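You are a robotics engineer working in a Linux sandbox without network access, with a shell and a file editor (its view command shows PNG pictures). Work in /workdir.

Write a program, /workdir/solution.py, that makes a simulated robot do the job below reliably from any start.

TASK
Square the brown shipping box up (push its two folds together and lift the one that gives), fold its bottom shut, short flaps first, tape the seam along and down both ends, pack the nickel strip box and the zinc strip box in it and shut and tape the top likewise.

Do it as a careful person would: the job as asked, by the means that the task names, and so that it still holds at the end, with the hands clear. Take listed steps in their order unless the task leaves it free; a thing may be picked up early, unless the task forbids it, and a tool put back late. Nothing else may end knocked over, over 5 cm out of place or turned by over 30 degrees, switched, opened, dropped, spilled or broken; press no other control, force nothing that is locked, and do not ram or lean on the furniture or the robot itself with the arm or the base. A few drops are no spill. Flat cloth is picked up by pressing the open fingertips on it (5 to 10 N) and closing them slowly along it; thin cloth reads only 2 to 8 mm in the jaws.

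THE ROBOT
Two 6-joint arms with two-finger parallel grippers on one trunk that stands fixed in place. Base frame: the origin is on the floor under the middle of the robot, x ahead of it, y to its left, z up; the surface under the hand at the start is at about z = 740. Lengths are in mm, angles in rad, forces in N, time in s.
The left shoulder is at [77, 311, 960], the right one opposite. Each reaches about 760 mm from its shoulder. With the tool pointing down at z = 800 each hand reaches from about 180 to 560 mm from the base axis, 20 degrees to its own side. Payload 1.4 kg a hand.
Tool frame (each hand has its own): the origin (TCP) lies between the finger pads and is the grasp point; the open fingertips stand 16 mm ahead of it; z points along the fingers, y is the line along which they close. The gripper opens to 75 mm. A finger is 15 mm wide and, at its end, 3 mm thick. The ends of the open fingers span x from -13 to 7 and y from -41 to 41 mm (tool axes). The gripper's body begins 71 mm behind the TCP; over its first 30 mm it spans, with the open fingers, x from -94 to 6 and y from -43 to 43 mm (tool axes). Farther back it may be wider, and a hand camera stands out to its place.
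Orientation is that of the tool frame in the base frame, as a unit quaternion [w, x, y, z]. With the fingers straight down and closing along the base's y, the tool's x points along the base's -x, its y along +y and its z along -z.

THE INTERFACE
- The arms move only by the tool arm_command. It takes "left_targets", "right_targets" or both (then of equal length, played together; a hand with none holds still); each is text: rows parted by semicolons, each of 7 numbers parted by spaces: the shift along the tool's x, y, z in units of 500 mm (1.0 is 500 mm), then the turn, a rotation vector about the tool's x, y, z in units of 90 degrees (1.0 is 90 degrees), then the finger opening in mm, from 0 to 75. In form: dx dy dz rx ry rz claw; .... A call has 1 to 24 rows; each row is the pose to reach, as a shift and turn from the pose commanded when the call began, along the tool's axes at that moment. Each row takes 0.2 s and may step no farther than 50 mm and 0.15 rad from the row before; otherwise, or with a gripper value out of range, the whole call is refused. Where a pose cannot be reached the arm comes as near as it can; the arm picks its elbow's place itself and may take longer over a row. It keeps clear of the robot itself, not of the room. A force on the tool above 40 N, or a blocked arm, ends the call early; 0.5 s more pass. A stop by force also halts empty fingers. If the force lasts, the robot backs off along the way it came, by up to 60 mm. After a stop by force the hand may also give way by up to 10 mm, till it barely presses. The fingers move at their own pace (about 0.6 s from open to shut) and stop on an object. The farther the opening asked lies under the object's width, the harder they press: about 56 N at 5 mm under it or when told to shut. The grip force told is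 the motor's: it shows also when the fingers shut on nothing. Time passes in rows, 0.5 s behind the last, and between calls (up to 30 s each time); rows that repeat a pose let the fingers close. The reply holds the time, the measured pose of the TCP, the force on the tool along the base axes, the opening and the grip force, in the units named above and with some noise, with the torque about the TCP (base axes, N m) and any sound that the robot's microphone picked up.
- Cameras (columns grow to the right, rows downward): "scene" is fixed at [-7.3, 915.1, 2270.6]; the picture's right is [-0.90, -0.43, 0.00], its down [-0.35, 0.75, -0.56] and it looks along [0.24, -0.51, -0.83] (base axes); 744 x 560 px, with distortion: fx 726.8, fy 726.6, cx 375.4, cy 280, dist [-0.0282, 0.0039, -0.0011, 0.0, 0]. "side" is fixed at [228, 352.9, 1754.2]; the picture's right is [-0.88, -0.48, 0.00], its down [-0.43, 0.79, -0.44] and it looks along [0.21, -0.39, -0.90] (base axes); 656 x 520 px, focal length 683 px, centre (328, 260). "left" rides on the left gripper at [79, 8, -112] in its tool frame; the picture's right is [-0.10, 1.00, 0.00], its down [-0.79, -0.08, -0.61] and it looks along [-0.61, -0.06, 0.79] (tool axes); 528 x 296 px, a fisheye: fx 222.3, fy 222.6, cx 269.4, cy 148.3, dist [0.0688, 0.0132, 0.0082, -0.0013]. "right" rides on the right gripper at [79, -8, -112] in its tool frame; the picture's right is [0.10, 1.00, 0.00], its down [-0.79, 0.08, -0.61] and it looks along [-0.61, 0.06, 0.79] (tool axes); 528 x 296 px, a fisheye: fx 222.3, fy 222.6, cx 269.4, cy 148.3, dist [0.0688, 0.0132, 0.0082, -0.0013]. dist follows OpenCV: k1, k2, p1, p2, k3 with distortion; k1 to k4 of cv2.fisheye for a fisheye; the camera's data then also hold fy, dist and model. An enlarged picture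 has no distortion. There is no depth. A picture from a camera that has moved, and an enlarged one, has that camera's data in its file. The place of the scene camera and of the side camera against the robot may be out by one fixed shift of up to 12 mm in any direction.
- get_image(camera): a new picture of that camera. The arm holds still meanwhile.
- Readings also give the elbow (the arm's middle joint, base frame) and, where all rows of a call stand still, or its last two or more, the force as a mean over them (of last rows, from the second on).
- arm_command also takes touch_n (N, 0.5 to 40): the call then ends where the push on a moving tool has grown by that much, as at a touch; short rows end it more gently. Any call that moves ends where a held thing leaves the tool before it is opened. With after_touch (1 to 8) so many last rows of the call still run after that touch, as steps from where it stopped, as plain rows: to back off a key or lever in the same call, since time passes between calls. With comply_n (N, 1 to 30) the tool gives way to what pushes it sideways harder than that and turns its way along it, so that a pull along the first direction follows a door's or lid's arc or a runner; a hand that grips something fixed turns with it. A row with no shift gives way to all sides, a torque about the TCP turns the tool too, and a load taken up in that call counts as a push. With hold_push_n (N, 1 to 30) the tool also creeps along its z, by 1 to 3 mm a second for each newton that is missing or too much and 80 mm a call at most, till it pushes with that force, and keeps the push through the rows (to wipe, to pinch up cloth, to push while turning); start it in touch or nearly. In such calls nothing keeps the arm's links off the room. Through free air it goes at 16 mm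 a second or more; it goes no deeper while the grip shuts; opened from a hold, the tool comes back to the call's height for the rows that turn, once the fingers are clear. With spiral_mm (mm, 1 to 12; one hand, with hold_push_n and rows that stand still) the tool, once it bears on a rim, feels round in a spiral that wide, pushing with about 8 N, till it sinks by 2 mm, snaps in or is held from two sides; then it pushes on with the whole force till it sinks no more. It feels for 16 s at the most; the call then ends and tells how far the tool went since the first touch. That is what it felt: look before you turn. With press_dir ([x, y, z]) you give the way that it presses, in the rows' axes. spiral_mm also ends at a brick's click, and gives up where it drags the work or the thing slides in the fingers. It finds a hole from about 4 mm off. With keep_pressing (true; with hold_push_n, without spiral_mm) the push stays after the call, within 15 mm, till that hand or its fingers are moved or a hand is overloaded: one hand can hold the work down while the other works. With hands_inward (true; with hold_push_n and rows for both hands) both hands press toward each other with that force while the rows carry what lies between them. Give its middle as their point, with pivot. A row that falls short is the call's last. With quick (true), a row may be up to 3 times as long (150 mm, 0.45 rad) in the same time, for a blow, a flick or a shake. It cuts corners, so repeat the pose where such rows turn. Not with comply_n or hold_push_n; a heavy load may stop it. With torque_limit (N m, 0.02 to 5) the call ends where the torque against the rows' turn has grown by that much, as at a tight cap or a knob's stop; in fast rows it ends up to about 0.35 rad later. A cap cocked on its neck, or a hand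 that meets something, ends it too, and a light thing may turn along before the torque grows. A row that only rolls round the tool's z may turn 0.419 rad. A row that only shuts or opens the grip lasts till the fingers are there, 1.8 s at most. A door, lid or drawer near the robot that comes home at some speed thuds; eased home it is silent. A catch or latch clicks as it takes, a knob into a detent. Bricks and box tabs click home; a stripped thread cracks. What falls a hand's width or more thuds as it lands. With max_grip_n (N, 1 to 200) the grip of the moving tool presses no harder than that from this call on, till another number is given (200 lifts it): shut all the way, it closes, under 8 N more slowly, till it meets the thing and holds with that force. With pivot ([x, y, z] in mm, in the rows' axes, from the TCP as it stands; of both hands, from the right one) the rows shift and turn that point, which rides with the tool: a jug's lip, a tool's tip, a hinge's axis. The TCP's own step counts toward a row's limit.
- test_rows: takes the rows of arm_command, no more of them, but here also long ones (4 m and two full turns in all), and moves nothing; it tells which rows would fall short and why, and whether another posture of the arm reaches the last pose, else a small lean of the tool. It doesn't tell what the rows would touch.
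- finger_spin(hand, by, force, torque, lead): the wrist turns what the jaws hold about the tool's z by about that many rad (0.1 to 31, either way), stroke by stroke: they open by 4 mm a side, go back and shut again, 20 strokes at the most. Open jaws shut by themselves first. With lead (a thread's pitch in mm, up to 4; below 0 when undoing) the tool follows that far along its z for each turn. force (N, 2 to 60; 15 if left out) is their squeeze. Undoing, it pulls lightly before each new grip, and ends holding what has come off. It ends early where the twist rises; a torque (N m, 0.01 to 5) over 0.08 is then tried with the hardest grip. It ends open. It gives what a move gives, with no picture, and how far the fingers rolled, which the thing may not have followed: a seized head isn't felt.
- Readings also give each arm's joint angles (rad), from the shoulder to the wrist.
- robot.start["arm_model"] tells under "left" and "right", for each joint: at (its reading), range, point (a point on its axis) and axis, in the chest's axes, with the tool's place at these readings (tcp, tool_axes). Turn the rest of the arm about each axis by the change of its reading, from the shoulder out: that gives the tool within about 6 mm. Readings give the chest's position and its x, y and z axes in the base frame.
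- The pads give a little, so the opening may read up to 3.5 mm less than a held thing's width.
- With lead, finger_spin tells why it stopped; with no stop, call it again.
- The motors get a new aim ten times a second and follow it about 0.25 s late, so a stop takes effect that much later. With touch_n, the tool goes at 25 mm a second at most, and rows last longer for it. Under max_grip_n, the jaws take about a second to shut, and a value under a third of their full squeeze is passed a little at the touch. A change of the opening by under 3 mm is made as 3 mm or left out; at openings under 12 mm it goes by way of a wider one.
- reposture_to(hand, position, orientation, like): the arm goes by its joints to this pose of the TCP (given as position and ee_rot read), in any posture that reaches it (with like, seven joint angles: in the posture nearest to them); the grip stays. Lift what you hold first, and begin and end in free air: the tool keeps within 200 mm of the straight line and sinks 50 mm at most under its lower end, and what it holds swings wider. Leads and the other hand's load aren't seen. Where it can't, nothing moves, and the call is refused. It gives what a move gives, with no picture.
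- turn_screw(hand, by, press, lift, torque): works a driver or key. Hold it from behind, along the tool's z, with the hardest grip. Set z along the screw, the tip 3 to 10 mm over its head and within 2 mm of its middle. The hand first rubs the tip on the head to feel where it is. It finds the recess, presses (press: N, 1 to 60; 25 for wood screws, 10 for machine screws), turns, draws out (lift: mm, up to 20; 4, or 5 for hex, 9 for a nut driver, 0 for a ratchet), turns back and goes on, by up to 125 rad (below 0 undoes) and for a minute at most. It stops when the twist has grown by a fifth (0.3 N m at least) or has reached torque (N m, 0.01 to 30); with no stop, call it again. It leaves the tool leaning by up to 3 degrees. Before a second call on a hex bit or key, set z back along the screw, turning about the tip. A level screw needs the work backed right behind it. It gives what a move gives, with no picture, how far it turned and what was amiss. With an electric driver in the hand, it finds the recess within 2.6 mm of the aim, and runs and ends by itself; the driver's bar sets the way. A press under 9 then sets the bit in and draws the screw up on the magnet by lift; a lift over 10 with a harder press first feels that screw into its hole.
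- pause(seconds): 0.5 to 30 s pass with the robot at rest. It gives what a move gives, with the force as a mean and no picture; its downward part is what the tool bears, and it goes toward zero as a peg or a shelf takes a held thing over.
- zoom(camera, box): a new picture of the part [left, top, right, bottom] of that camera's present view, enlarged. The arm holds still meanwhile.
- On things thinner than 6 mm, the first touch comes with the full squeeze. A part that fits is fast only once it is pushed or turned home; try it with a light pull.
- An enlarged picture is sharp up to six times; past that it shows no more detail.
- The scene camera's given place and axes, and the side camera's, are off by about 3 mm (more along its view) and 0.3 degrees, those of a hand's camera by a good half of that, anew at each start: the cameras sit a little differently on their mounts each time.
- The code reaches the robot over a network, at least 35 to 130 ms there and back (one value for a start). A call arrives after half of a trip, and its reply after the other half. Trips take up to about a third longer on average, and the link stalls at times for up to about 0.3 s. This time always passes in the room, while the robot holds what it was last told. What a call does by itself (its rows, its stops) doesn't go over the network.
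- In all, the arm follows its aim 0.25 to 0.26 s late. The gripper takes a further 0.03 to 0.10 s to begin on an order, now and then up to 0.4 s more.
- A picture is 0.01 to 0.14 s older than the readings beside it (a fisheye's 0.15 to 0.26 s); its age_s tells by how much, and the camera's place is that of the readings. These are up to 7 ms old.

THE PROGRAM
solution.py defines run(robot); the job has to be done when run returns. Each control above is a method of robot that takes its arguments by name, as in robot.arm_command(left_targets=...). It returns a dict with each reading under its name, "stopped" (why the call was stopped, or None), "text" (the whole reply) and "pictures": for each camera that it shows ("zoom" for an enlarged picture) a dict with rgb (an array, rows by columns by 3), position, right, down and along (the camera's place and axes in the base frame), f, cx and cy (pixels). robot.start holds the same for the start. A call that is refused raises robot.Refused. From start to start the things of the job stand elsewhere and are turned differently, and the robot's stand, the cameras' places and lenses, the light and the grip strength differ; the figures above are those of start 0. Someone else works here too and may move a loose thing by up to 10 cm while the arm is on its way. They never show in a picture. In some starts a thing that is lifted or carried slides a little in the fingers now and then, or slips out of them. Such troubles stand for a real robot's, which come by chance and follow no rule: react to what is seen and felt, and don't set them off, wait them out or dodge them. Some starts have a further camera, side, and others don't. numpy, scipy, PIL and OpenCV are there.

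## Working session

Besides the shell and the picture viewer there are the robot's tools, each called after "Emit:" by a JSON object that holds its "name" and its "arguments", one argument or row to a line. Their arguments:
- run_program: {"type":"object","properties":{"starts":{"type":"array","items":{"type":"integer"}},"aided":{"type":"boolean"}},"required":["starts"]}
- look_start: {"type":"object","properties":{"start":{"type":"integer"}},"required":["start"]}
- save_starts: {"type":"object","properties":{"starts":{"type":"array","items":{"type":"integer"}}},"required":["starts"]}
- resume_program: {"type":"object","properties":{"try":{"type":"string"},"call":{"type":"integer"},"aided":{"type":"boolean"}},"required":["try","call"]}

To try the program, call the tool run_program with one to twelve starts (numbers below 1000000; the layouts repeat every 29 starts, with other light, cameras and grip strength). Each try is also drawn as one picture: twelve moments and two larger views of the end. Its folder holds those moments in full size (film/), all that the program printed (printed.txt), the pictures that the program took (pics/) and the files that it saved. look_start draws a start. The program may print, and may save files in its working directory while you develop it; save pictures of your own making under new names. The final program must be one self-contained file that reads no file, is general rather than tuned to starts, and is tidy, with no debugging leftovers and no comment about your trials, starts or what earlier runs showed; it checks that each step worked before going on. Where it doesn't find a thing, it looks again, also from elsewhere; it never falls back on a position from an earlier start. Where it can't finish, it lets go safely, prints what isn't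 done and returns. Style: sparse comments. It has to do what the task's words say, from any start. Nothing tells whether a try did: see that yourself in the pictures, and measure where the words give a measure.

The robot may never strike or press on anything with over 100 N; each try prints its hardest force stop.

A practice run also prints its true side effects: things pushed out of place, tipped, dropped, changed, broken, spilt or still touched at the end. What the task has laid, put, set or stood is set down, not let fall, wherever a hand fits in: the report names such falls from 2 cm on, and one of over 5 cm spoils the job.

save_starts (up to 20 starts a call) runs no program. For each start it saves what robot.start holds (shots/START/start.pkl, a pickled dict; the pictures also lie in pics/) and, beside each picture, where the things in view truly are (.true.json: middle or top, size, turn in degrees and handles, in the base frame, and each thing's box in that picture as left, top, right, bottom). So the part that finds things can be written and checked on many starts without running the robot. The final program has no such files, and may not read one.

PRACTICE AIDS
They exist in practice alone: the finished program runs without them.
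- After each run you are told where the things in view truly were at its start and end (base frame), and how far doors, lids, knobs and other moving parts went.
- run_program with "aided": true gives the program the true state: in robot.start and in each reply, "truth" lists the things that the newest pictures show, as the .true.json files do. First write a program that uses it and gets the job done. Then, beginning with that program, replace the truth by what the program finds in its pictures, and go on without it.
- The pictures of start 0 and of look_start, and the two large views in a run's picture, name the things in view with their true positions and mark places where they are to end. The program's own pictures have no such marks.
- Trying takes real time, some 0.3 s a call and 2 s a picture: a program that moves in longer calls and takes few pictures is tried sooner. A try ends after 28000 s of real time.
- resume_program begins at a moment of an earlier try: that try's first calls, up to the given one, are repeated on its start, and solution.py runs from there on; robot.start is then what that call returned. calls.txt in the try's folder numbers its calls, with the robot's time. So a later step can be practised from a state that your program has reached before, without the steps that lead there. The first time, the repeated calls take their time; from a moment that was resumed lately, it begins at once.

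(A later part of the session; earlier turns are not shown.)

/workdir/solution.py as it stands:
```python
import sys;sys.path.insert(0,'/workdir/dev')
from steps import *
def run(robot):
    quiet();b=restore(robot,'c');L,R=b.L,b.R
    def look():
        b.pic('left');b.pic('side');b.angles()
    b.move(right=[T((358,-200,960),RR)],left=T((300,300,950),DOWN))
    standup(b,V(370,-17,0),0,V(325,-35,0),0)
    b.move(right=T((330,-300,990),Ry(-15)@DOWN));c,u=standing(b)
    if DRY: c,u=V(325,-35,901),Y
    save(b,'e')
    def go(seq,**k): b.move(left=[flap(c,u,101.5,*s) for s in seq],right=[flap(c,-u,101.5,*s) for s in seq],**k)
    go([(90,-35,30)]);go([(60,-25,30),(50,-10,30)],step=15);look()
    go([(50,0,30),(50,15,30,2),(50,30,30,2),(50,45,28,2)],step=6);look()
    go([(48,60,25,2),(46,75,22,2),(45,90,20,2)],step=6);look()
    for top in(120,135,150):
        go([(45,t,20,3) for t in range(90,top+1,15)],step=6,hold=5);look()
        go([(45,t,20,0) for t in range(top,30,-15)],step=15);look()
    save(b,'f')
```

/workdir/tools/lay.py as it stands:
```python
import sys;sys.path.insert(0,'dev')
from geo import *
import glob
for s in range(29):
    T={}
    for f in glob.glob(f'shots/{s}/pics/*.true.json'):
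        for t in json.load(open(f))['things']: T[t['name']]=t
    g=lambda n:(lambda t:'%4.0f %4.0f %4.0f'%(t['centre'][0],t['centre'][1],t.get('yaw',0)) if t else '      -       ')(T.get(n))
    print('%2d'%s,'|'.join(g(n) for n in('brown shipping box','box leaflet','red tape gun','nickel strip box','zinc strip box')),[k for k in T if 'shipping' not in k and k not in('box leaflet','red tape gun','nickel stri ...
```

View /workdir/view/b.png

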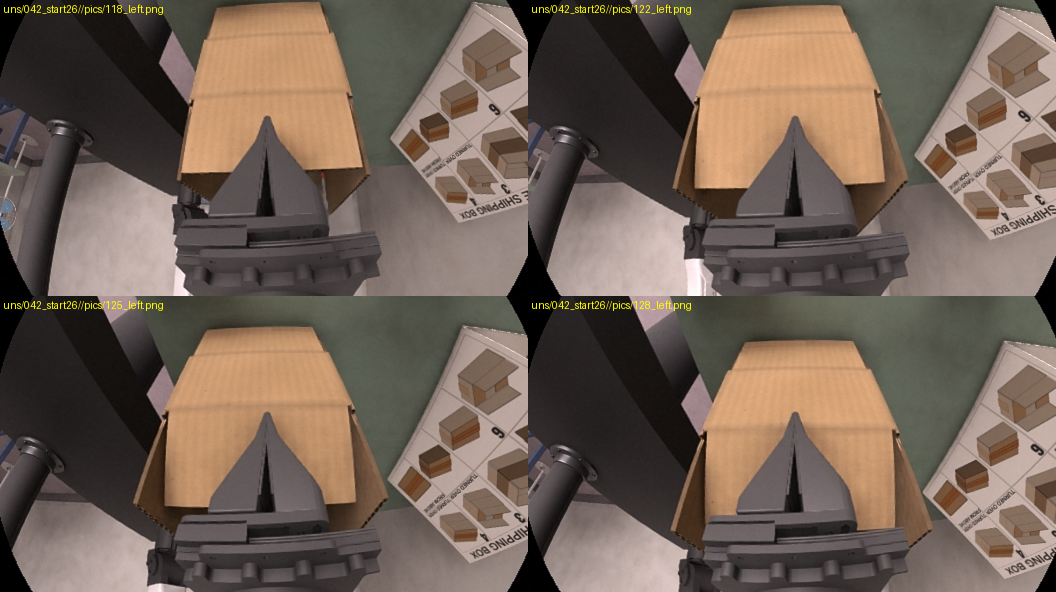

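```bash
cd /workdir; ls; wc -l dev/*.py solution.py; cat dev/geo.py dev/mot.py
```

```text
ck_a.pkl
ck_a2.pkl
ck_b.pkl
ck_c.pkl
ck_d.pkl
ck_e.pkl
ck_f.pkl
ck_g.pkl
ck_h.pkl
dev
pics
runs
shots
solution.py
start0
tools
view
   71 dev/geo.py
   89 dev/mot.py
  113 dev/mot2.py
   98 dev/steps.py
   19 solution.py
  390 total
import numpy as np, cv2, json, pickle
from scipy.spatial.transform import Rotation as Rot
def unit(v):
    v=np.asarray(v,float); return v/np.linalg.norm(v)
def rot(axis,a): return Rot.from_rotvec(unit(axis)*a).as_matrix()
def q2R(q): return Rot.from_quat([q[1],q[2],q[3],q[0]]).as_matrix()
def R2q(R):
    x,y,z,w=Rot.from_matrix(R).as_quat(); return [w,x,y,z]
def rv(R): return Rot.from_matrix(R).as_rotvec()
def camR(c): return np.array([c['right'],c['down'],c['along']],float)
def project(c,P):
    P=np.atleast_2d(np.asarray(P,float))
    X=(P-np.asarray(c['position']))@camR(c).T
    f=c['f'];fy=c.get('fy',f)
    if c.get('model')=='fisheye':
        r=np.hypot(X[:,0],X[:,1])+1e-9; th=np.arctan2(r,X[:,2]);k=c['dist']
        d=th*(1+k[0]*th**2+k[1]*th**4+k[2]*th**6+k[3]*th**8)
        x=X[:,0]/r*d;y=X[:,1]/r*d
    else:
        x=X[:,0]/X[:,2];y=X[:,1]/X[:,2]
        if c.get('dist') is not None:
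            k1,k2,p1,p2,k3=c['dist'];r2=x*x+y*y;s=1+k1*r2+k2*r2**2+k3*r2**3
            x,y=x*s+2*p1*x*y+p2*(r2+2*x*x),y*s+p1*(r2+2*y*y)+2*p2*x*y
    return np.c_[x*f+c['cx'],y*fy+c['cy']]
def rays(c,uv):
    uv=np.atleast_2d(np.asarray(uv,float));f=c['f'];fy=c.get('fy',f)
    x=(uv[:,0]-c['cx'])/f;y=(uv[:,1]-c['cy'])/fy
    if c.get('model')=='fisheye':
        d=np.hypot(x,y)+1e-9;k=c['dist'];th=d.copy()
        for _ in range(12):
            th-=(th*(1+k[0]*th**2+k[1]*th**4+k[2]*th**6+k[3]*th**8)-d)/(1+3*k[0]*th**2+5*k[1]*th**4+7*k[2]*th**6+9*k[3]*th**8)
        D=np.c_[x/d*np.sin(th),y/d*np.sin(th),np.cos(th)]
    else:
        if c.get('dist') is not None:
            u=cv2.undistortPoints(np.c_[x,y].reshape(-1,1,2),np.eye(3),np.array(c['dist'],float)).reshape(-1,2);x,y=u.T
        D=np.c_[x,y,np.ones_like(x)];D/=np.linalg.norm(D,axis=1,keepdims=True)
    return D@camR(c)
def onz(c,uv,z):
    D=rays(c,uv);p=np.asarray(c['position'],float)
    return p+D*((z-p[2])/D[:,2])[:,None]
def load(path):
    c=json.load(open(path.replace('.png','.json')));c['rgb']=cv2.imread(path)[:,:,::-1].copy();return c
def topview(c,z,x0=50,x1=950,y0=-750,y1=450,s=1.0):
    xs=np.arange(x1,x0,-s);ys=np.arange(y1,y0,-s)
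    X,Y=np.meshgrid(xs,ys,indexing='ij')
    uv=project(c,np.c_[X.ravel(),Y.ravel(),np.full(X.size,z)]).astype(np.float32)
    return cv2.remap(c['rgb'],uv[:,0].reshape(X.shape),uv[:,1].reshape(X.shape),cv2.INTER_LINEAR)
class Chain:
    def __init__(s,m):
        k=[0,1,3,4,5,6]
        s.at=np.array(m['at'])[k];s.ax=np.array([unit(m['axis'][i]) for i in k]);s.pt=np.array(m['point'])[k]+[0,0,960]
        s.lo,s.hi=np.array(m['range'])[k].T
        s.p=np.array(m['tcp'])+[0,0,960];U,_,V=np.linalg.svd(np.array(m['tool_axes']).T);s.R=U@V
    def fk(s,q,full=False):
        R=np.eye(3);t=np.zeros(3);A=[];P=[]
        for i in range(6):
            A.append(R@s.ax[i]);P.append(R@s.pt[i]+t)
            Ri=cv2.Rodrigues(s.ax[i]*(q[i]-s.at[i]))[0]
            t=R@(s.pt[i]-Ri@s.pt[i])+t;R=R@Ri
        p=R@s.p+t;R=R@s.R
        return (p,R,np.array(A),np.array(P)) if full else (p,R)
    def ik(s,p,R,q0,it=60):
        q=np.array(q0,float)
        for _ in range(it):
            pp,RR,A,P=s.fk(q,True)
            e=np.r_[(p-pp)/200,cv2.Rodrigues(R@RR.T)[0].ravel()]
            if np.abs(e).max()<1e-4:break
            J=np.r_[np.cross(A,pp-P).T/200,A.T]
            d=np.linalg.solve(J.T@J+1e-3*np.eye(6),J.T@e)
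            q=np.clip(q+d*min(1,.4/np.abs(d).max()),s.lo,s.hi)
        return q,np.linalg.norm(e[:3])*200,np.linalg.norm(e[3:])
from geo import *
import time
np.set_printoptions(precision=2,suppress=True,linewidth=170)
X,Y,Z=np.eye(3)
DOWN=np.diag([-1.,1,-1])
D=np.radians
def V(*a): return np.array(a,float)
def Rz(d): return rot(Z,D(d))
def Rx(d): return rot(X,D(d))
def Ry(d): return rot(Y,D(d))
MODEL=pickle.load(open('/workdir/shots/0/start.pkl','rb'))['arm_model']
def ii(v): return '('+','.join('%.0f'%a for a in v)+')'
class Hand:
    def __init__(s,name,r):
        s.name=name;s.chain=Chain(MODEL[name]);s.read(r);s.sync();s.claw=float(np.clip(round(s.gap),0,75))
        if r[name+'_grasp_force']>5: s.claw=0.
    def read(s,r):
        n=s.name;s.p=V(*r[n+'_position']);s.R=q2R(r[n+'_ee_rot']);s.q=V(*r[n+'_joint angles'])[[0,1,3,4,5,6]]
        s.f=V(*r.get(n+'_mean force',r[n+'_force']));s.tq=V(*r[n+'_torque']);s.gap=r[n+'_finger_gap'];s.grip=r[n+'_grasp_force']
    def sync(s): s.cp=s.p.copy();s.cR=s.R.copy()
    def __str__(s):
        return f"{s.name[0]} p{ii(s.p)} dp{ii(s.p-s.cp)} dR{ii(np.degrees(rv(s.R@s.cR.T)))} f{ii(s.f)} gap{s.gap:.0f} q{ii(np.degrees(s.q))}"
class Bot:
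    def __init__(s,robot):
        s.robot=robot;s.r=robot.start;s.L=Hand('left',s.r);s.R=Hand('right',s.r);s.truth={};s.n=0;s.take(s.r);s.cams=dict(s.r.get('pictures',{}));s.verbose=True
    def take(s,r):
        if 'left_position' in r: s.r=r;s.L.read(r);s.R.read(r)
        for t in r.get('truth',[]): s.truth[t['name'].replace('brown shipping ','')]=t
        return r
    def call(s,name,**k):
        s.n+=1;return s.take(getattr(s.robot,name)(**k))
    def pic(s,cam):
        s.cams[cam]=s.call('get_image',camera=cam)['pictures'][cam];return s.cams[cam]
    def zoom(s,cam,box): return s.call('zoom',camera=cam,box=[float(b) for b in box])['pictures']['zoom']
    def zoomat(s,cam,P,size):
        c=s.cams[cam];u=project(c,P)[0];h=size/2*c['f']/np.linalg.norm(P-c['position'])
        H,W=c['rgb'].shape[:2];h=min(h,H/2);w=min(h*W/H,W/2);u=np.clip(u,[w,h],[W-w,H-h])
        return s.zoom(cam,[max(0,u[0]-w),max(0,u[1]-h),min(W,u[0]+w),min(H,u[1]+h)])
    def repost(s,h,p,R,q=None):
        k={} if q is None else {'like':[float(v) for v in np.insert(q,2,0)]}
        r=s.call('reposture_to',hand=h.name,position=[float(v) for v in p],orientation=[float(v) for v in R2q(R)],**k)
        h.cp=V(*p);h.cR=R.copy()
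        if s.verbose: print(s.n,'repost',r['stopped'],h)
    def move(s,left=None,right=None,step=40,turn=0.12,hold=0,tag='',**k):
        paths={h:(w if isinstance(w,list) else [w]) for h,w in((s.L,left),(s.R,right)) if w is not None}
        m=max(len(w) for w in paths.values());rows={h:[] for h in paths};cur={h:(h.cp,h.cR,h.claw) for h in paths}
        for i in range(m):
            nx={};n=1
            for h,w in paths.items():
                t=tuple(w[min(i,len(w)-1)])+(None,None);t=[cur[h][j] if t[j] is None else t[j] for j in range(3)];t[0]=V(*t[0]);nx[h]=t
                n=max(n,int(np.ceil(np.linalg.norm(t[0]-cur[h][0])/step-1e-6)),int(np.ceil(np.linalg.norm(rv(t[1]@cur[h][1].T))/turn-1e-6)))
            for h in paths:
                a,b=cur[h],nx[h];w=rv(b[1]@a[1].T)
                for j in range(1,n+1): rows[h].append((a[0]+(b[0]-a[0])*j/n,Rot.from_rotvec(w*j/n).as_matrix()@a[1],b[2]))
            cur=nx
        for h in rows:
            q=h.q
            for p,R,c in rows[h]:
                q,e,a=h.chain.ik(p,R,q)
                if e>2 or a>.02: print('   UNREACHABLE',h.name,p,'%.0f %.2f'%(e,a),q);break
            rows[h]+=[rows[h][-1]]*hold
        N=len(next(iter(rows.values())));per=int(np.ceil(N/np.ceil(N/24)))
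        for i in range(0,N,per):
            a={}
            for h in rows:
                a[h.name+'_targets']='; '.join(' '.join('%.5f'%v for v in np.r_[h.cR.T@(p-h.cp)/500,rv(h.cR.T@R)/(np.pi/2),c]) for p,R,c in rows[h][i:i+per])
            t0=time.time();r=s.call('arm_command',**a,**k)
            for h in rows: h.cp,h.cR,h.claw=rows[h][i:i+per][-1]
            if s.verbose:
                ex={a:b for a,b in r.items() if not a.startswith(('left','right','chest')) and a not in('text','truth','pictures','stopped','t')}
                print(s.n,tag,*[str(h) for h in rows],(r['stopped'] or '')[:80],str(ex)[:150] if ex else '')
            if r['stopped']:
                for h in rows: h.sync()
                return r
        return r
    def show(s,*names):
        for k,t in s.truth.items():
            if not names or any(n in k for n in names): print('   T',k,{a:b for a,b in t.items() if a in('centre','yaw','tilt','now','handles','foot_top_z')})
    def angles(s):
        g=lambda n:s.truth.get('box '+n,{}).get('now',np.nan)
        t=s.truth['box']
        print('   A wall %.0f/%.0f'%(g('left wall'),g('right wall')),*[e[0].upper()+' '+' '.join('%s%.0f'%(k[0],g(k+' '+e+' flap')) for k in('left','right','front','back')) for e in('bottom','top')],t['centre'],t['yaw'],t['tilt'])
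def tip(p,R,c=None): return (V(*p)-16*R[:,2],R,c)
def aim(z,xhint):
    z=unit(z);x=unit(np.asarray(xhint,float)-z*np.dot(xhint,z));return np.c_[x,np.cross(z,x),z]
import builtins,os
def quiet():
    if not os.environ.get('DRY'): sys.stdout=open('log.txt','w',buffering=1)
import sys
```

```bash
cd /workdir; cat dev/mot2.py dev/steps.py; cat solution.py; cat tools/dry.py tools/lg.sh tools/prn.sh tools/zs.sh tools/two.sh
```

```text
from mot import *
DRY=bool(os.environ.get('DRY'))
KP=V(80,80,80,10,10,10)
FRIC=D(V(.35,1.2,1.2,1.0,.9,.9))
def handpts(c):
    g=c/2;P=[]
    for sg in(-1,1):
        P+=[(x,sg*(g+w),z) for x,z,w in((6,15,3),(-8,15,3),(6,-32,19),(-55,-32,19),(-95,-52,20),(6,-60,25))]
        P+=[(x,sg*max(43,g+25),z) for x in(-95,-45,6) for z in(-60,-90)]
        P+=[(x,sg*22,z) for x in(65,100) for z in(-100,-138)]
    P+=[(-44+40*np.cos(a),40*np.sin(a),z) for a in np.arange(8)*np.pi/4 for z in(-120,-160,-205)]
    return np.array(P,float)
def clearance(p,R,c):
    P=p+handpts(c)@R.T
    return np.max(np.c_[P[:,0]-160,P[:,2]-897,835-P[:,2]],1).min(),P[np.r_[2:16,18:len(P)],2].min()-740
WARN={}
def warn(k,v,*a):
    n,w,t=WARN.get(k,(0,-1e9,''));WARN[k]=(n+1,)+((v,a) if v>w else (w,t))
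def flush(n):
    for k,(m,v,a) in WARN.items(): print('  !',n,k,'x%d %.0f'%(m,v),*a)
    WARN.clear()
class Arm:
    def __init__(s,name,r):
        s.name=name;s.chain=Chain(MODEL[name]);s.read(r);s.claw=75. if s.gap>70 else float(s.gap)
        if s.grip>5: s.claw=0.
        s.mass=0;s.com=V(0,0,0);s.sync()
    read=Hand.read
    def sync(s):
        s.cp,s.cR=s.p.copy(),s.R.copy();s.gp,s.gR=s.p.copy(),s.R.copy();s.qd=s.q.copy();s.lead=np.zeros(6);s.F=np.zeros(3);s.at=V(0,0,16)
    def command(s,p,R,F,at):
        q,e,a=s.chain.ik(p,R,s.qd)
        if e>2 or a>.02: warn('UNREACHABLE '+s.name,e,ii(p),'%.2f'%a,ii(np.degrees(q)))
        cl=clearance(p,R,s.claw)
        if cl[0]<8 or cl[1]<3: warn('CLEARANCE '+s.name,-min(cl),ii(p),ii(cl))
        s.lead=np.clip(s.lead+(q-s.qd)/.004,-1,1);s.qd=q
        _,_,A,P=s.chain.fk(q,True)
        tau=np.cross(A,p+R@at-P)@F/1000+np.cross(A,p+R@s.com-P)@(Z*9.81*s.mass)/1000
        qc=q+s.lead*FRIC+tau/KP
        ov=np.degrees(np.maximum(s.chain.lo-qc,qc-s.chain.hi).max())
        if ov>0: warn('CLIPPED '+s.name,ov,ii(p),ii(np.degrees(qc)))
        return s.chain.fk(np.clip(qc,s.chain.lo+.005,s.chain.hi-.005))
    def __str__(s):
        return f"{s.name[0]} p{ii(s.p)} e{ii(s.p-s.gp)} eR{ii(np.degrees(rv(s.R@s.gR.T)))} f{ii(s.f)} gap{s.gap:.0f} q{ii(np.degrees(s.q))}"
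def W(p=None,R=None,c=None,F=None,at=None): return dict(p=p,R=R,c=c,F=F,at=at)
def T(p,R,c=None,F=None,at=(0,0,16)): return W(V(*p)-R@V(*at),R,c,F,at)
class Bot2(Bot):
    def __init__(s,robot):
        s.robot=robot;s.r=robot.start;s.L=Arm('left',s.r);s.R=Arm('right',s.r);s.truth={};s.n=0;s.take(s.r);s.verbose=True;s.cams=dict(s.r.get('pictures',{}))
    def repost(s,h,p,R,q=None):
        k={} if q is None else {'like':[float(v) for v in np.insert(q,2,0)]}
        r=s.call('reposture_to',hand=h.name,position=[float(v) for v in p],orientation=[float(v) for v in R2q(R)],**k)
        h.sync();h.cp=V(*p);h.cR=R.copy();h.gp=V(*p);h.gR=R.copy();h.qd=h.chain.ik(h.gp,R,h.q)[0]
        print(s.n,'repost',r['stopped'] or '',h)
    def move(s,left=None,right=None,step=35,turn=0.1,hold=1,tag='',**k):
        paths={h:(w if isinstance(w,list) else [w]) for h,w in((s.L,left),(s.R,right)) if w is not None}
        m=max(len(w) for w in paths.values());rows={h:[] for h in paths}
        for i in range(m):
            nx={};n=1
            for h,w in paths.items():
                t=w[min(i,len(w)-1)]
                g=lambda k,d:d if t[k] is None else np.array(t[k],float)
                nx[h]=(g('p',h.gp),g('R',h.gR),float(g('c',h.claw)),g('F',h.F),g('at',h.at))
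                n=max(n,*np.ceil([np.linalg.norm(nx[h][0]-h.gp)/step-1e-6,np.linalg.norm(rv(nx[h][1]@h.gR.T))/turn-1e-6,np.linalg.norm(nx[h][3]-h.F)/2.5-1e-6]).astype(int))
            for h in paths:
                p,R,c,F,at=nx[h];w=rv(R@h.gR.T);a0=h.gp+h.gR@at;a1=p+R@at
                for j in range(1,n+1):
                    u=j/n;Ru=Rot.from_rotvec(w*u).as_matrix()@h.gR
                    rows[h].append(h.command(a0+(a1-a0)*u-Ru@at,Ru,h.F+(F-h.F)*u,at)+(c,))
                h.gp,h.gR,h.claw,h.F,h.at=nx[h]
        flush(s.n+1)
        out={h:[] for h in rows};last={h:(h.cp,h.cR) for h in rows}
        for i in range(len(next(iter(rows.values())))):
            n=max(int(np.ceil(max(np.linalg.norm(rows[h][i][0]-last[h][0])/48,np.linalg.norm(rv(rows[h][i][1]@last[h][1].T))/.145,1e-6))) for h in rows)
            for h in rows:
                p,R,c=rows[h][i];p0,R0=last[h];w=rv(R@R0.T)
                out[h]+=[(p0+(p-p0)*j/n,Rot.from_rotvec(w*j/n).as_matrix()@R0,c) for j in range(1,n+1)];last[h]=(p,R)
        rows={h:v+[v[-1]]*hold for h,v in out.items()}
        N=len(next(iter(rows.values())));per=int(np.ceil(N/np.ceil(N/24)))
        for i in range(0,N,per):
            a={}
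            for h in rows:
                a[h.name+'_targets']='; '.join(' '.join('%.5f'%v for v in np.r_[h.cR.T@(p-h.cp)/500,rv(h.cR.T@R)/(np.pi/2),c]) for p,R,c in rows[h][i:i+per])
            r=s.call('arm_command',**a,**k)
            for h in rows: h.cp,h.cR,_=rows[h][i:i+per][-1]
            ex={a:b for a,b in r.items() if not a.startswith(('left','right','chest','stop')) or 'reach' in a}
            ex={a:b for a,b in ex.items() if a not in('text','truth','pictures','t')}
            if s.verbose and (i+per>=N or ex or r['stopped']): print(s.n,tag,*[str(h) for h in rows],(r['stopped'] or ''),str(ex)[:250] if ex else '')
            if r['stopped']:
                for h in rows: h.sync()
                return r
        return r
def ticket():
    i=0
    while True:
        try: os.mkdir('/tmp/ticket/%d'%i);return i
        except FileExistsError: i+=1
def save(b,name):
    if DRY: return
    d={k:v for k,v in b.__dict__.items() if k!='robot'};pickle.dump(d,open('/workdir/ck_%s.pkl'%name,'wb'));print('CHECKPOINT',name,b.n)
def restore(robot,name):
    b=Bot2.__new__(Bot2);b.__dict__=pickle.load(open('/workdir/ck_%s.pkl'%name,'rb'));b.robot=robot
    if DRY: robot.attach(b)
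    b.take(robot.start);return b
def tipof(h,at=(0,0,16)): return h.p+h.R@V(*at)
def gunR(psi,al):
    t=V(np.cos(D(psi)),np.sin(D(psi)),0);a=D(al)
    x=-(t*np.cos(a)+Z*np.sin(a));y=-t*np.sin(a)+Z*np.cos(a)
    return np.c_[x,y,np.cross(x,y)]
def jmove(b,h,p,R,q0,n=None,c=None):
    q,e,a=h.chain.ik(p,R,q0);q1=h.qd.copy()
    if e>1: print('   jmove unreachable',e,a)
    n=n or int(np.ceil(np.abs(q-q1).max()/.08))
    return b.move(**{h.name:[W(*h.chain.fk(q1+(q-q1)*k/n),c) for k in range(1,n+1)]},step=45,turn=.14,hold=2)
from mot2 import *
CAMPOS={'left':V(79,8,-112),'right':V(79,-8,-112)}
RL=Rx(-35)@DOWN;RR=Rx(38)@DOWN;GR=7;aL=(0,-2.5,16);aR=(0,GR/2+2.5,16);a0=(0,2.5,16)
def pop(b,x,yl):
    L,R=b.L,b.R;hR=7
    b.move(left=T((x,yl,790),RL,0,0*Z,aL),right=T((x,yl-350,790),RR,0,0*Z,a0))
    b.move(left=T((x,yl,743),RL,0,-2*Z,aL),right=T((x,yl-350,743),RR,0,-2*Z,a0),step=15,hold=2)
    zt=tipof(R,a0)[2];yl=tipof(L,aL)[1]
    b.move(right=[T((x,yl-348,zt+5),RR,0,0*Z,a0),T((x,yl-324,zt+4),RR,0,0*Z,a0)],step=5)
    yc=tipof(R,a0)[1]
    b.move(right=T((x,yc-6,756),RR,0,0*Z,a0))
    b.move(right=T((x,yc-6,756),RR,GR,0*Z,aR),hold=4)
    b.move(right=T((x,yc-2,738+hR),RR,GR,-2*Z,aR),step=5,hold=2)
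    b.move(right=T((x,yc,738+hR),RR,GR,(0,8,0),aR),left=W(F=(0,-6,-2)))
    print('seat',tipof(R,aR)[1]-yc)
    b.move(right=T((x,yc,738+hR+28),RR,GR,None,aR),step=5)
    b.move(left=W(F=(0,-18,-2)),right=W(F=(0,18,-1.8)),hold=2)
    return yc+135
def arcpt(x,yf,th):
    t=D(th);d=V(0,-np.cos(t),np.sin(t));n=V(0,-np.sin(t),-np.cos(t))
    s=min(18,max(0,th-20)*.4)
    u=d if th>69 else V(0,-np.cos(D(69)),np.sin(D(69)))
    return V(x,yf,742)+135*d-s*u+min(3,s/3)*n
def ori(sg,g,psi):
    d=V(np.sin(D(psi)),0,-np.cos(D(psi)));z=V(0,sg*np.cos(D(g)),0)+np.sin(D(g))*d;y=-np.cross(Y,d)
    return np.c_[np.cross(y,z),y,z]
def flip(b,c0,c1,zmid,look,F=8,lean=50):
    L,R=b.L,b.R;RLf=Rx(-lean)@DOWN;aT=(-6,0,15);hw=[103]
    def pose(c,ps,out,f): return T(c+(hw[0]+out)*Y,RLf,0,-f*Y,aL),T(c-(hw[0]+out)*Y,ori(1,30,ps),56,f*Y,aT)
    def go(seq,**k):
        P=[pose(*s) for s in seq];return b.move(left=[p[0] for p in P],right=[p[1] for p in P],**k)
    l,r=pose(c0+60*Z,55,50,0)
    b.move(left=l);jmove(b,R,r['p'],r['R'],D(V(0,40,150,-60,30,85)),c=56)
    go([(c0,55,25,0),(c0,55,5,0)],step=20)
    go([(c0,55,-4,0),(c0,55,-4,F)],step=4,hold=2);look()
    hw[0]=(tipof(L,aL)[1]-tipof(R,aT)[1])/2;print('hw',hw)
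    seq=[]
    for a in range(0,91,10):
        u=a/90;c=c0+(c1-c0)*u;c[2]=max(c[2]+10,zmid(a));seq.append((c,55-a,0,F))
    go(seq[:2],step=15);look();go(seq[2:5],step=15);look();go(seq[5:],step=15);look()
    go([(c1,-35,0,F)],step=5,hold=2);look()
    go([(c1,-35,0,0),(c1,-35,25,0)],step=8);look()
def boxpose(b):
    for k in list(b.truth):
        if 'wall' in k: del b.truth[k]
    b.pic('side');b.pic('scene');b.angles()
    l,r=V(*b.truth['box left wall']['centre']),V(*b.truth['box right wall']['centre'])
    u=unit((l-r)*[1,1,0]);u*=np.sign(u[1]);yaw=np.degrees(np.arctan2(-u[0],u[1]))
    print('   box',(l+r)/2,yaw)
    return (l+r)/2,yaw
def flip2(b,c0,yaw,c1,zc,F=8,p0=55):
    L,R=b.L,b.R;aT=(6,0,15);hw=[103]
    def pose(c,yw,ps,out,f):
        Q=Rz(yw);u=Q@Y
        return T(c+(hw[0]+out)*u,Q@Rx(-50)@DOWN,0,-f*u,aL),T(c-(hw[0]+out)*u,Q@ori(1,30,ps),56,f*u,aT)
    def go(seq,**k):
        P=[pose(*s) for s in seq];return b.move(left=[p[0] for p in P],right=[p[1] for p in P],**k)
    span=lambda:np.linalg.norm(tipof(L,aL)-tipof(R,aT))
    l,r=pose(c0+60*Z,yaw,p0,50,0)
    b.move(left=l);jmove(b,R,r['p'],r['R'],D(V(0,40,150,-60,30,85)),c=56)
    go([(c0,yaw,p0,25,0),(c0,yaw,p0,5,0)],step=20)
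    go([(c0,yaw,p0,-6,0),(c0,yaw,p0,-6,F)],step=4,hold=2)
    hw[0]=span()/2;print('hw',hw)
    up=V(c0[0],c0[1],zc);up1=V(c1[0],c1[1],zc)
    seq=[(up,yaw,p0,0,F)]+[(up+(up1-up)*a/90,yaw*(1-a/90),p0-a,0,F) for a in (5,15,30,45,60,75,90)]+[(c1,0,p0-90,0,F)]
    ok=True
    for s in seq:
        go([s],step=5,turn=.05);print('   span',span()-2*hw[0])
        if span()<2*hw[0]-8: ok=False;break
    c,yw,ps=s[:3]
    go([(c,yw,ps,0,0),(c,yw,ps,35,0)],step=5)
    go([(V(c[0],c[1],900),yw,ps,50,0)])
    return ok
def standup(b,c,yaw,c1,yaw1,look=lambda:0):
    R=b.R;Q=Rz(yaw);piv=V(c[0],c[1],740)+Q@V(115.5,-15,0)
    def Rp(p,yw): return Rz(yw)@aim((np.cos(D(p)),0,-np.sin(D(p))),-Y)
    sg=np.sign(-Rp(55,0)[2,1])
    def hook(a,p,depth,gap,off=(0,0,0)): return T(piv+Q@(Ry(a)@V(-231,0,143)+off),Rp(p,yaw),gap,at=(0,sg*gap/2,16-depth))
    b.move(right=hook(0,60,0,75,(-20,0,70)))
    b.move(right=[hook(0,55,15,75,(-15,0,0)),hook(0,40,48,75,(-4,0,-3))],step=15);look()
    b.move(right=[hook(a,40-a,50,g) for a,g in((5,60),(10,45),(15,28),(20,12))],step=10);look()
    b.move(right=W(c=0),hold=4);look()
    E0=piv+Q@Ry(20)@V(-231,0,143);m0=E0+Q@Ry(20)@V(115.5,15,-71.5)
    def carry(a,m,yw,lift):
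        m=V(m[0],m[1],740+lift+73*np.cos(D(a))+115.5*np.sin(D(a)))
        return T(m+Rz(yw)@Ry(a)@V(-115.5,-15,71.5),Rp(a,yw),0,at=(0,0,16-50))
    b.move(right=[carry(20,m0,yaw,12)]+[carry(a,m0+(c1-m0)*(a-20)/70,yaw+(yaw1-yaw)*max(0,a-40)/50,15) for a in range(30,91,10)],step=20);look()
    b.move(right=carry(90,c1,yaw1,-1),step=5,hold=2);look()
    b.move(right=W(c=40),hold=3);b.move(right=W(R.gp+65*Z,Rz(30)@Ry(-14)@Rz(-30)@R.gR));look()
def standing(b):
    b.pic('side');b.pic('scene');b.angles();t=b.truth
    l,r=V(*t['box left wall']['centre']),V(*t['box right wall']['centre'])
    u=unit((l-r)*[1,1,0]);u*=np.sign(u@V(1,1,0));c=(l+r)/2;c[2]=901
    print('   box',c,np.degrees(np.arctan2(u[1],u[0])));return c,u
def flap(c,o,hw,r,th,lean,F=0,side=0,xs=1):
    H=c+o*hw+side*np.cross(Z,o);t=D(th);d=Z*np.cos(t)-o*np.sin(t);n=o*np.cos(t)+Z*np.sin(t)
    z=-Z*np.cos(D(lean))-o*np.sin(D(lean))
    return T(H+r*d+3*n,aim(z,o if xs==1 else xs),0,-F*n,(0,0,15))
import sys;sys.path.insert(0,'/workdir/dev')
from steps import *
def run(robot):
    quiet();b=restore(robot,'c');L,R=b.L,b.R
    def look():
        b.pic('left');b.pic('side');b.angles()
    b.move(right=[T((358,-200,960),RR)],left=T((300,300,950),DOWN))
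    standup(b,V(370,-17,0),0,V(325,-35,0),0)
    b.move(right=T((330,-300,990),Ry(-15)@DOWN));c,u=standing(b)
    if DRY: c,u=V(325,-35,901),Y
    save(b,'e')
    def go(seq,**k): b.move(left=[flap(c,u,101.5,*s) for s in seq],right=[flap(c,-u,101.5,*s) for s in seq],**k)
    go([(90,-35,30)]);go([(60,-25,30),(50,-10,30)],step=15);look()
    go([(50,0,30),(50,15,30,2),(50,30,30,2),(50,45,28,2)],step=6);look()
    go([(48,60,25,2),(46,75,22,2),(45,90,20,2)],step=6);look()
    for top in(120,135,150):
        go([(45,t,20,3) for t in range(90,top+1,15)],step=6,hold=5);look()
        go([(45,t,20,0) for t in range(top,30,-15)],step=15);look()
    save(b,'f')
import os,sys;os.environ['DRY']='1';sys.path[:0]=['/workdir/dev','/workdir']
from mot2 import *
class Dry:
    dry=1;Refused=Exception
    def attach(s,b): s.b=b;s.start=dict(b.r);s.start.pop('truth',None)
    def reply(s):
        r={'stopped':None,'t':0,'text':''}
        for h in(s.b.L,s.b.R):
            p,R=h.chain.fk(h.qd);n=h.name
            r.update({n+'_position':p,n+'_ee_rot':R2q(R),n+'_joint angles':np.insert(h.qd,2,0),n+'_force':[0,0,0],n+'_torque':[0,0,0],n+'_finger_gap':h.claw,n+'_grasp_force':0})
        return r
    def arm_command(s,**k): return s.reply()
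    def pause(s,**k): return s.reply()
    def get_image(s,camera): return {'pictures':{camera:s.b.cams.get(camera)}}
    def zoom(s,**k): return {'pictures':{'zoom':None}}
import solution
solution.run(Dry())
#!/bin/bash
# compact log of the last run: skip [max]
/workdir/tools/prn.sh 1 . 400 | grep -v '   T ' | tail -n +${1:-1} | sed 's/ q([^)]*)//g; s/ eR([^)]*)//g; s/\.0\b//g; s/ gap0//g; s/-0\b/0/g' | cut -c1-170 | head -${2:-50}
#!/bin/bash
# logs of the last N runs: N [grep pattern] [width]
for d in $(ls -d /workdir/runs/*/ | sort -V | tail -$1); do echo "== $d"; f=$d/log.txt; [ -f $f ] || f=$d/printed.txt; grep -E "${2:-.}" $f | cut -c1-${3:-200}; done
#!/bin/bash
# montage of the last run's pictures: cols scale [pattern] [skip]
cd /workdir; d=${RUN:-$(ls -d runs/*/ | sort -V | tail -1)}; python3 tools/mont.py view/b.png ${1:-4} ${2:-0.62} $(ls $d/pics/*_${3:-zoom}.png | sort -V | tail -n +${4:-1} | head -${5:-24})
#!/bin/bash
# montage of two cameras of the last run: camA scaleA camB scaleB cols
cd /workdir; tools/zs.sh ${5:-4} $4 $3; cp view/b.png view/c.png; tools/zs.sh ${5:-4} $2 $1; python3 -c "
import cv2,numpy as np
a=cv2.imread('view/b.png');c=cv2.imread('view/c.png');w=max(a.shape[1],c.shape[1]);p=lambda i:np.pad(i,((0,0),(0,w-i.shape[1]),(0,0)));cv2.imwrite('view/b.png',np.vstack([p(a),p(c)]))"
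```

```bash
cd /workdir; ls runs/042_start26 runs/042_start26/film | head -50; cat runs/042_start26/log.txt | tail -32 | cut -c1-220; ls view; python3 tools/lay.py | head -40
```

```text
runs/042_start26:
calls.txt
film
film.png
log.txt
pics
printed.txt
solution.py

runs/042_start26/film:
00_112s.png
01_119s.png
02_119s.png
03_126s.png
04_133s.png
05_139s.png
06_139s.png
07_148s.png
08_160s.png
09_170s.png
10_170s.png
11_170s.png
77  r p(258,-29,987) e(-1,3,1) eR(0,-0,0) f(-1,-3,-0) gap75 q(70,10,97,61,118,-23)  
78  r p(297,-35,885) e(-3,-3,-3) eR(-1,1,0) f(0,-2,2) gap75 q(70,17,123,19,136,-29)  
79  r p(350,-34,942) e(-1,-2,-5) eR(-1,1,-0) f(-1,-0,2) gap12 q(67,16,128,-10,150,-51)  
80  r p(352,-33,945) e(0,-1,-3) eR(-0,-0,-0) f(-1,1,2) gap3 q(67,16,128,-11,150,-52)  
81  r p(399,-50,951) e(2,0,-1) eR(-0,-0,0) f(-6,-4,-3) gap3 q(41,43,52,85,90,-49)  
82  r p(395,-52,935) e(-1,-2,-1) eR(-0,1,-0) f(5,5,3) gap3 q(41,42,58,81,90,-49)  
83  r p(396,-52,933) e(-1,-2,-3) eR(-0,1,-0) f(5,5,2) gap40 q(41,42,58,81,90,-49)  
84  r p(395,-52,998) e(-2,-2,-3) eR(-1,0,-0) f(5,4,3) gap40 q(42,27,67,73,93,-48)  
85  r p(325,-300,1004) e(-1,-0,-2) eR(0,0,0) f(4,0,2) gap40 q(-0,-5,104,67,90,-0)  
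   A wall 87/87 B l-0 r0 f0 b-1 T l-0 r-0 f1 b0 [245.0, -25.0, 856.0] -92.0 90
   box [316.5 -31.  901. ] 88.03473942807948
CHECKPOINT e 87
88  l p(323,133,985) e(1,1,-1) eR(0,0,0) f(-3,1,-3) gap0 q(25,1,103,63,63,-64) r p(311,-194,983) e(0,-0,-3) eR(0,1,-0) f(-3,-1,-3) gap0 q(14,-6,109,68,61,-72)  
89  l p(320,90,962) e(-1,1,-1) eR(0,1,-0) f(-2,2,-2) gap0 q(32,4,105,55,64,-56) r p(310,-153,960) e(-2,-2,-3) eR(-0,1,0) f(1,0,2) gap0 q(22,-3,113,58,63,-63)  
   A wall 87/87 B l-0 r0 f0 b-1 T l-0 r-0 f1 b0 [245.0, -25.0, 856.0] -92.0 90
92  l p(324,61,948) e(4,17,-4) eR(3,-1,2) f(-2,8,1) gap0 q(39,10,101,53,71,-49) r p(309,-126,944) e(-5,-20,-8) eR(-5,2,-1) f(-4,-9,1) gap0 q(31,2,111,55,70,-53)  
   A wall 87/87 B l20 r18 f0 b-1 T l-0 r-0 f1 b0 [245.0, -25.0, 856.0] -92.0 90
95  l p(323,61,931) e(5,31,13) eR(3,-1,3) f(-2,9,2) gap0 q(42,14,98,55,78,-46) r p(310,-126,926) e(-5,-34,8) eR(-5,1,-2) f(-3,-10,4) gap0 q(35,6,109,56,78,-50)  {'left hand out of reach, approached as far as the arm can'
   A wall 87/87 B l29 r28 f0 b-1 T l-0 r-0 f1 b0 [245.0, -24.0, 856.0] -92.0 90
98  l p(315,70,914) e(-4,35,19) eR(5,1,2) f(2,3,16) gap0 q(42,15,102,54,78,-47) r p(309,-131,914) e(-6,-34,19) eR(-6,1,-3) f(-1,-6,11) gap0 q(34,6,112,54,79,-50)  
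   A wall 87/87 B l34 r32 f0 b-1 T l-0 r-0 f1 b0 [246.0, -24.0, 856.0] -92.0 90
101  l p(318,60,962) e(-2,14,13) eR(-0,1,0) f(-1,1,-2) gap0 q(41,12,95,60,74,-49) r p(322,-110,971) e(8,-2,22) eR(2,-2,-0) f(-1,-2,-2) gap0 q(33,3,103,59,73,-52)  
   A wall 84/84 B l24 r22 f-1 b-1 T l-0 r-0 f1 b1 [251.0, -22.0, 856.0] -87.0 90
104  l p(318,63,914) e(-1,21,28) eR(1,-1,2) f(1,2,16) gap0 q(41,13,104,50,76,-47) r p(327,-96,926) e(13,8,41) eR(4,-3,-1) f(-0,0,19) gap0 q(34,5,112,46,73,-50)  
   A wall 87/87 B l30 r78 f-1 b-4 T l-0 r-0 f-7 b8 [260.0, -40.0, 856.0] -85.0 90
107  l p(321,48,960) e(2,2,11) eR(-2,0,-0) f(-0,-1,-1) gap0 q(41,13,94,58,73,-49) r p(322,-104,970) e(8,4,21) eR(4,-2,0) f(-0,0,-2) gap0 q(34,3,103,58,72,-52)  
   A wall 87/87 B l16 r49 f-1 b-1 T l-0 r-0 f-1 b1 [260.0, -57.0, 856.0] -88.0 90
110  l p(317,59,892) e(-2,9,14) eR(-1,1,0) f(2,-2,4) gap0 q(41,14,108,44,73,-49) r p(319,-109,894) e(5,4,16) eR(3,-0,-0) f(3,4,3) gap0 q(33,7,116,43,71,-53)  
   A wall 89/89 B l29 r116 f-1 b-2 T l-0 r-0 f-0 b1 [260.0, -71.0, 856.0] -88.0 90
113  l p(320,48,963) e(1,2,14) eR(-3,-0,-0) f(-1,-1,-2) gap0 q(41,12,94,59,73,-49) r p(322,-102,970) e(8,6,21) eR(4,-2,0) f(-1,1,-3) gap0 q(34,3,103,58,72,-52)  
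   A wall 88/88 B l16 r62 f-1 b-2 T l-0 r-0 f-0 b1 [262.0, -87.0, 856.0] -89.0 90
CHECKPOINT f 115
a.png
b.png
c.png
 0  479  -93  -98|      -       |      -       | 347  118  106| 541  119   28 []
 1  293   -8  -67|      -       | 375 -344    6| 236  174  -59| 372  180  -52 []
 2  377  -64  -62| 746  -85  -90| 519 -381    0| 370  113  147| 560  111  104 []
 3  379 -132   -3| 733  -82  -90| 496 -489   -3| 305   58 -115| 501   96   38 []
 4  284  -54  -93|      -       | 322 -404    9| 266  150 -128| 485  115    0 []
 5  412 -162  -74| 673 -155  -85|      -       | 318   72   49| 506   42   75 []
 6  519  -44 -117|      -       | 484 -377   -5| 376  110  -90| 595  261  125 []
 7  410 -128  -73|      -       | 561 -448    2| 425  120   -4| 568   70 -123 []
 8  300   -5  -90| 664  -35  -90|      -       | 273  173   99| 386  233  -80 []
 9  442  -98  -95|      -       | 468 -417    7| 337  114   86| 448  142  105 []
10  452  -91 -106|      -       | 439 -438    5| 375  137 -178| 552  120  119 []
11  359 -221  -94|      -       | 463 -534    8| 367   61  -10| 499   -3   87 []
12  350   -5  -90| 714  -35  -90| 389 -388    5| 296  288 -137| 416  156 -145 []
13  400  -55  -90|      -       | 439 -438    5| 559  193  -63| 347  111   79 []
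14  404 -153  -81|      -       | 492 -480   -4| 315   91 -105| 475  106   25 []
15  403 -123 -104| 681 -157 -105|      -       | 325  116  -85| 441  130   43 []
16  446 -260  -75| 743 -175  -92| 502 -562   -2| 320  -17  -84| 466   39  180 []
17  360  -87  -57|      -       |      -       | 386  150 -178| 522  220 -171 []
18  363  -41  -74|      -       | 402 -439    8| 290  216   47| 484  154   33 []
19  372  -94  -93| 625 -102  -82| 419 -429   10| 236  193  -93| 343   91  113 []
20  415 -125  -97|      -       | 447 -494   -4| 385   60  132| 522   92   55 []
21  369   16  -93|      -       | 473 -406    3| 352  198  -94| 549  197  -50 []
22  404 -117  -92|      -       | 557 -452   -7| 383  121  -70| 523   72  117 []
23  277 -104  -80| 716   -7  -91|      -       | 292  145 -126| 420   80 -166 []
24  450 -155  -90|      -       |      -       | 372   90 -105| 591   84 -124 []
25  431  -79  -81| 759 -158  -95|      -       | 421  101  -37| 554   59  -63 []
26  350 -105  -90|      -       | 389 -488    5| 361  136  115| 473  180  133 []
27  354 -149  -67| 701  -61  -89| 476 -471    2| 527   87  -67| 340  127   61 []
28  373 -148  -31| 747 -213  -92| 451 -449    9| 282   12   85| 525   29 -172 []
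```

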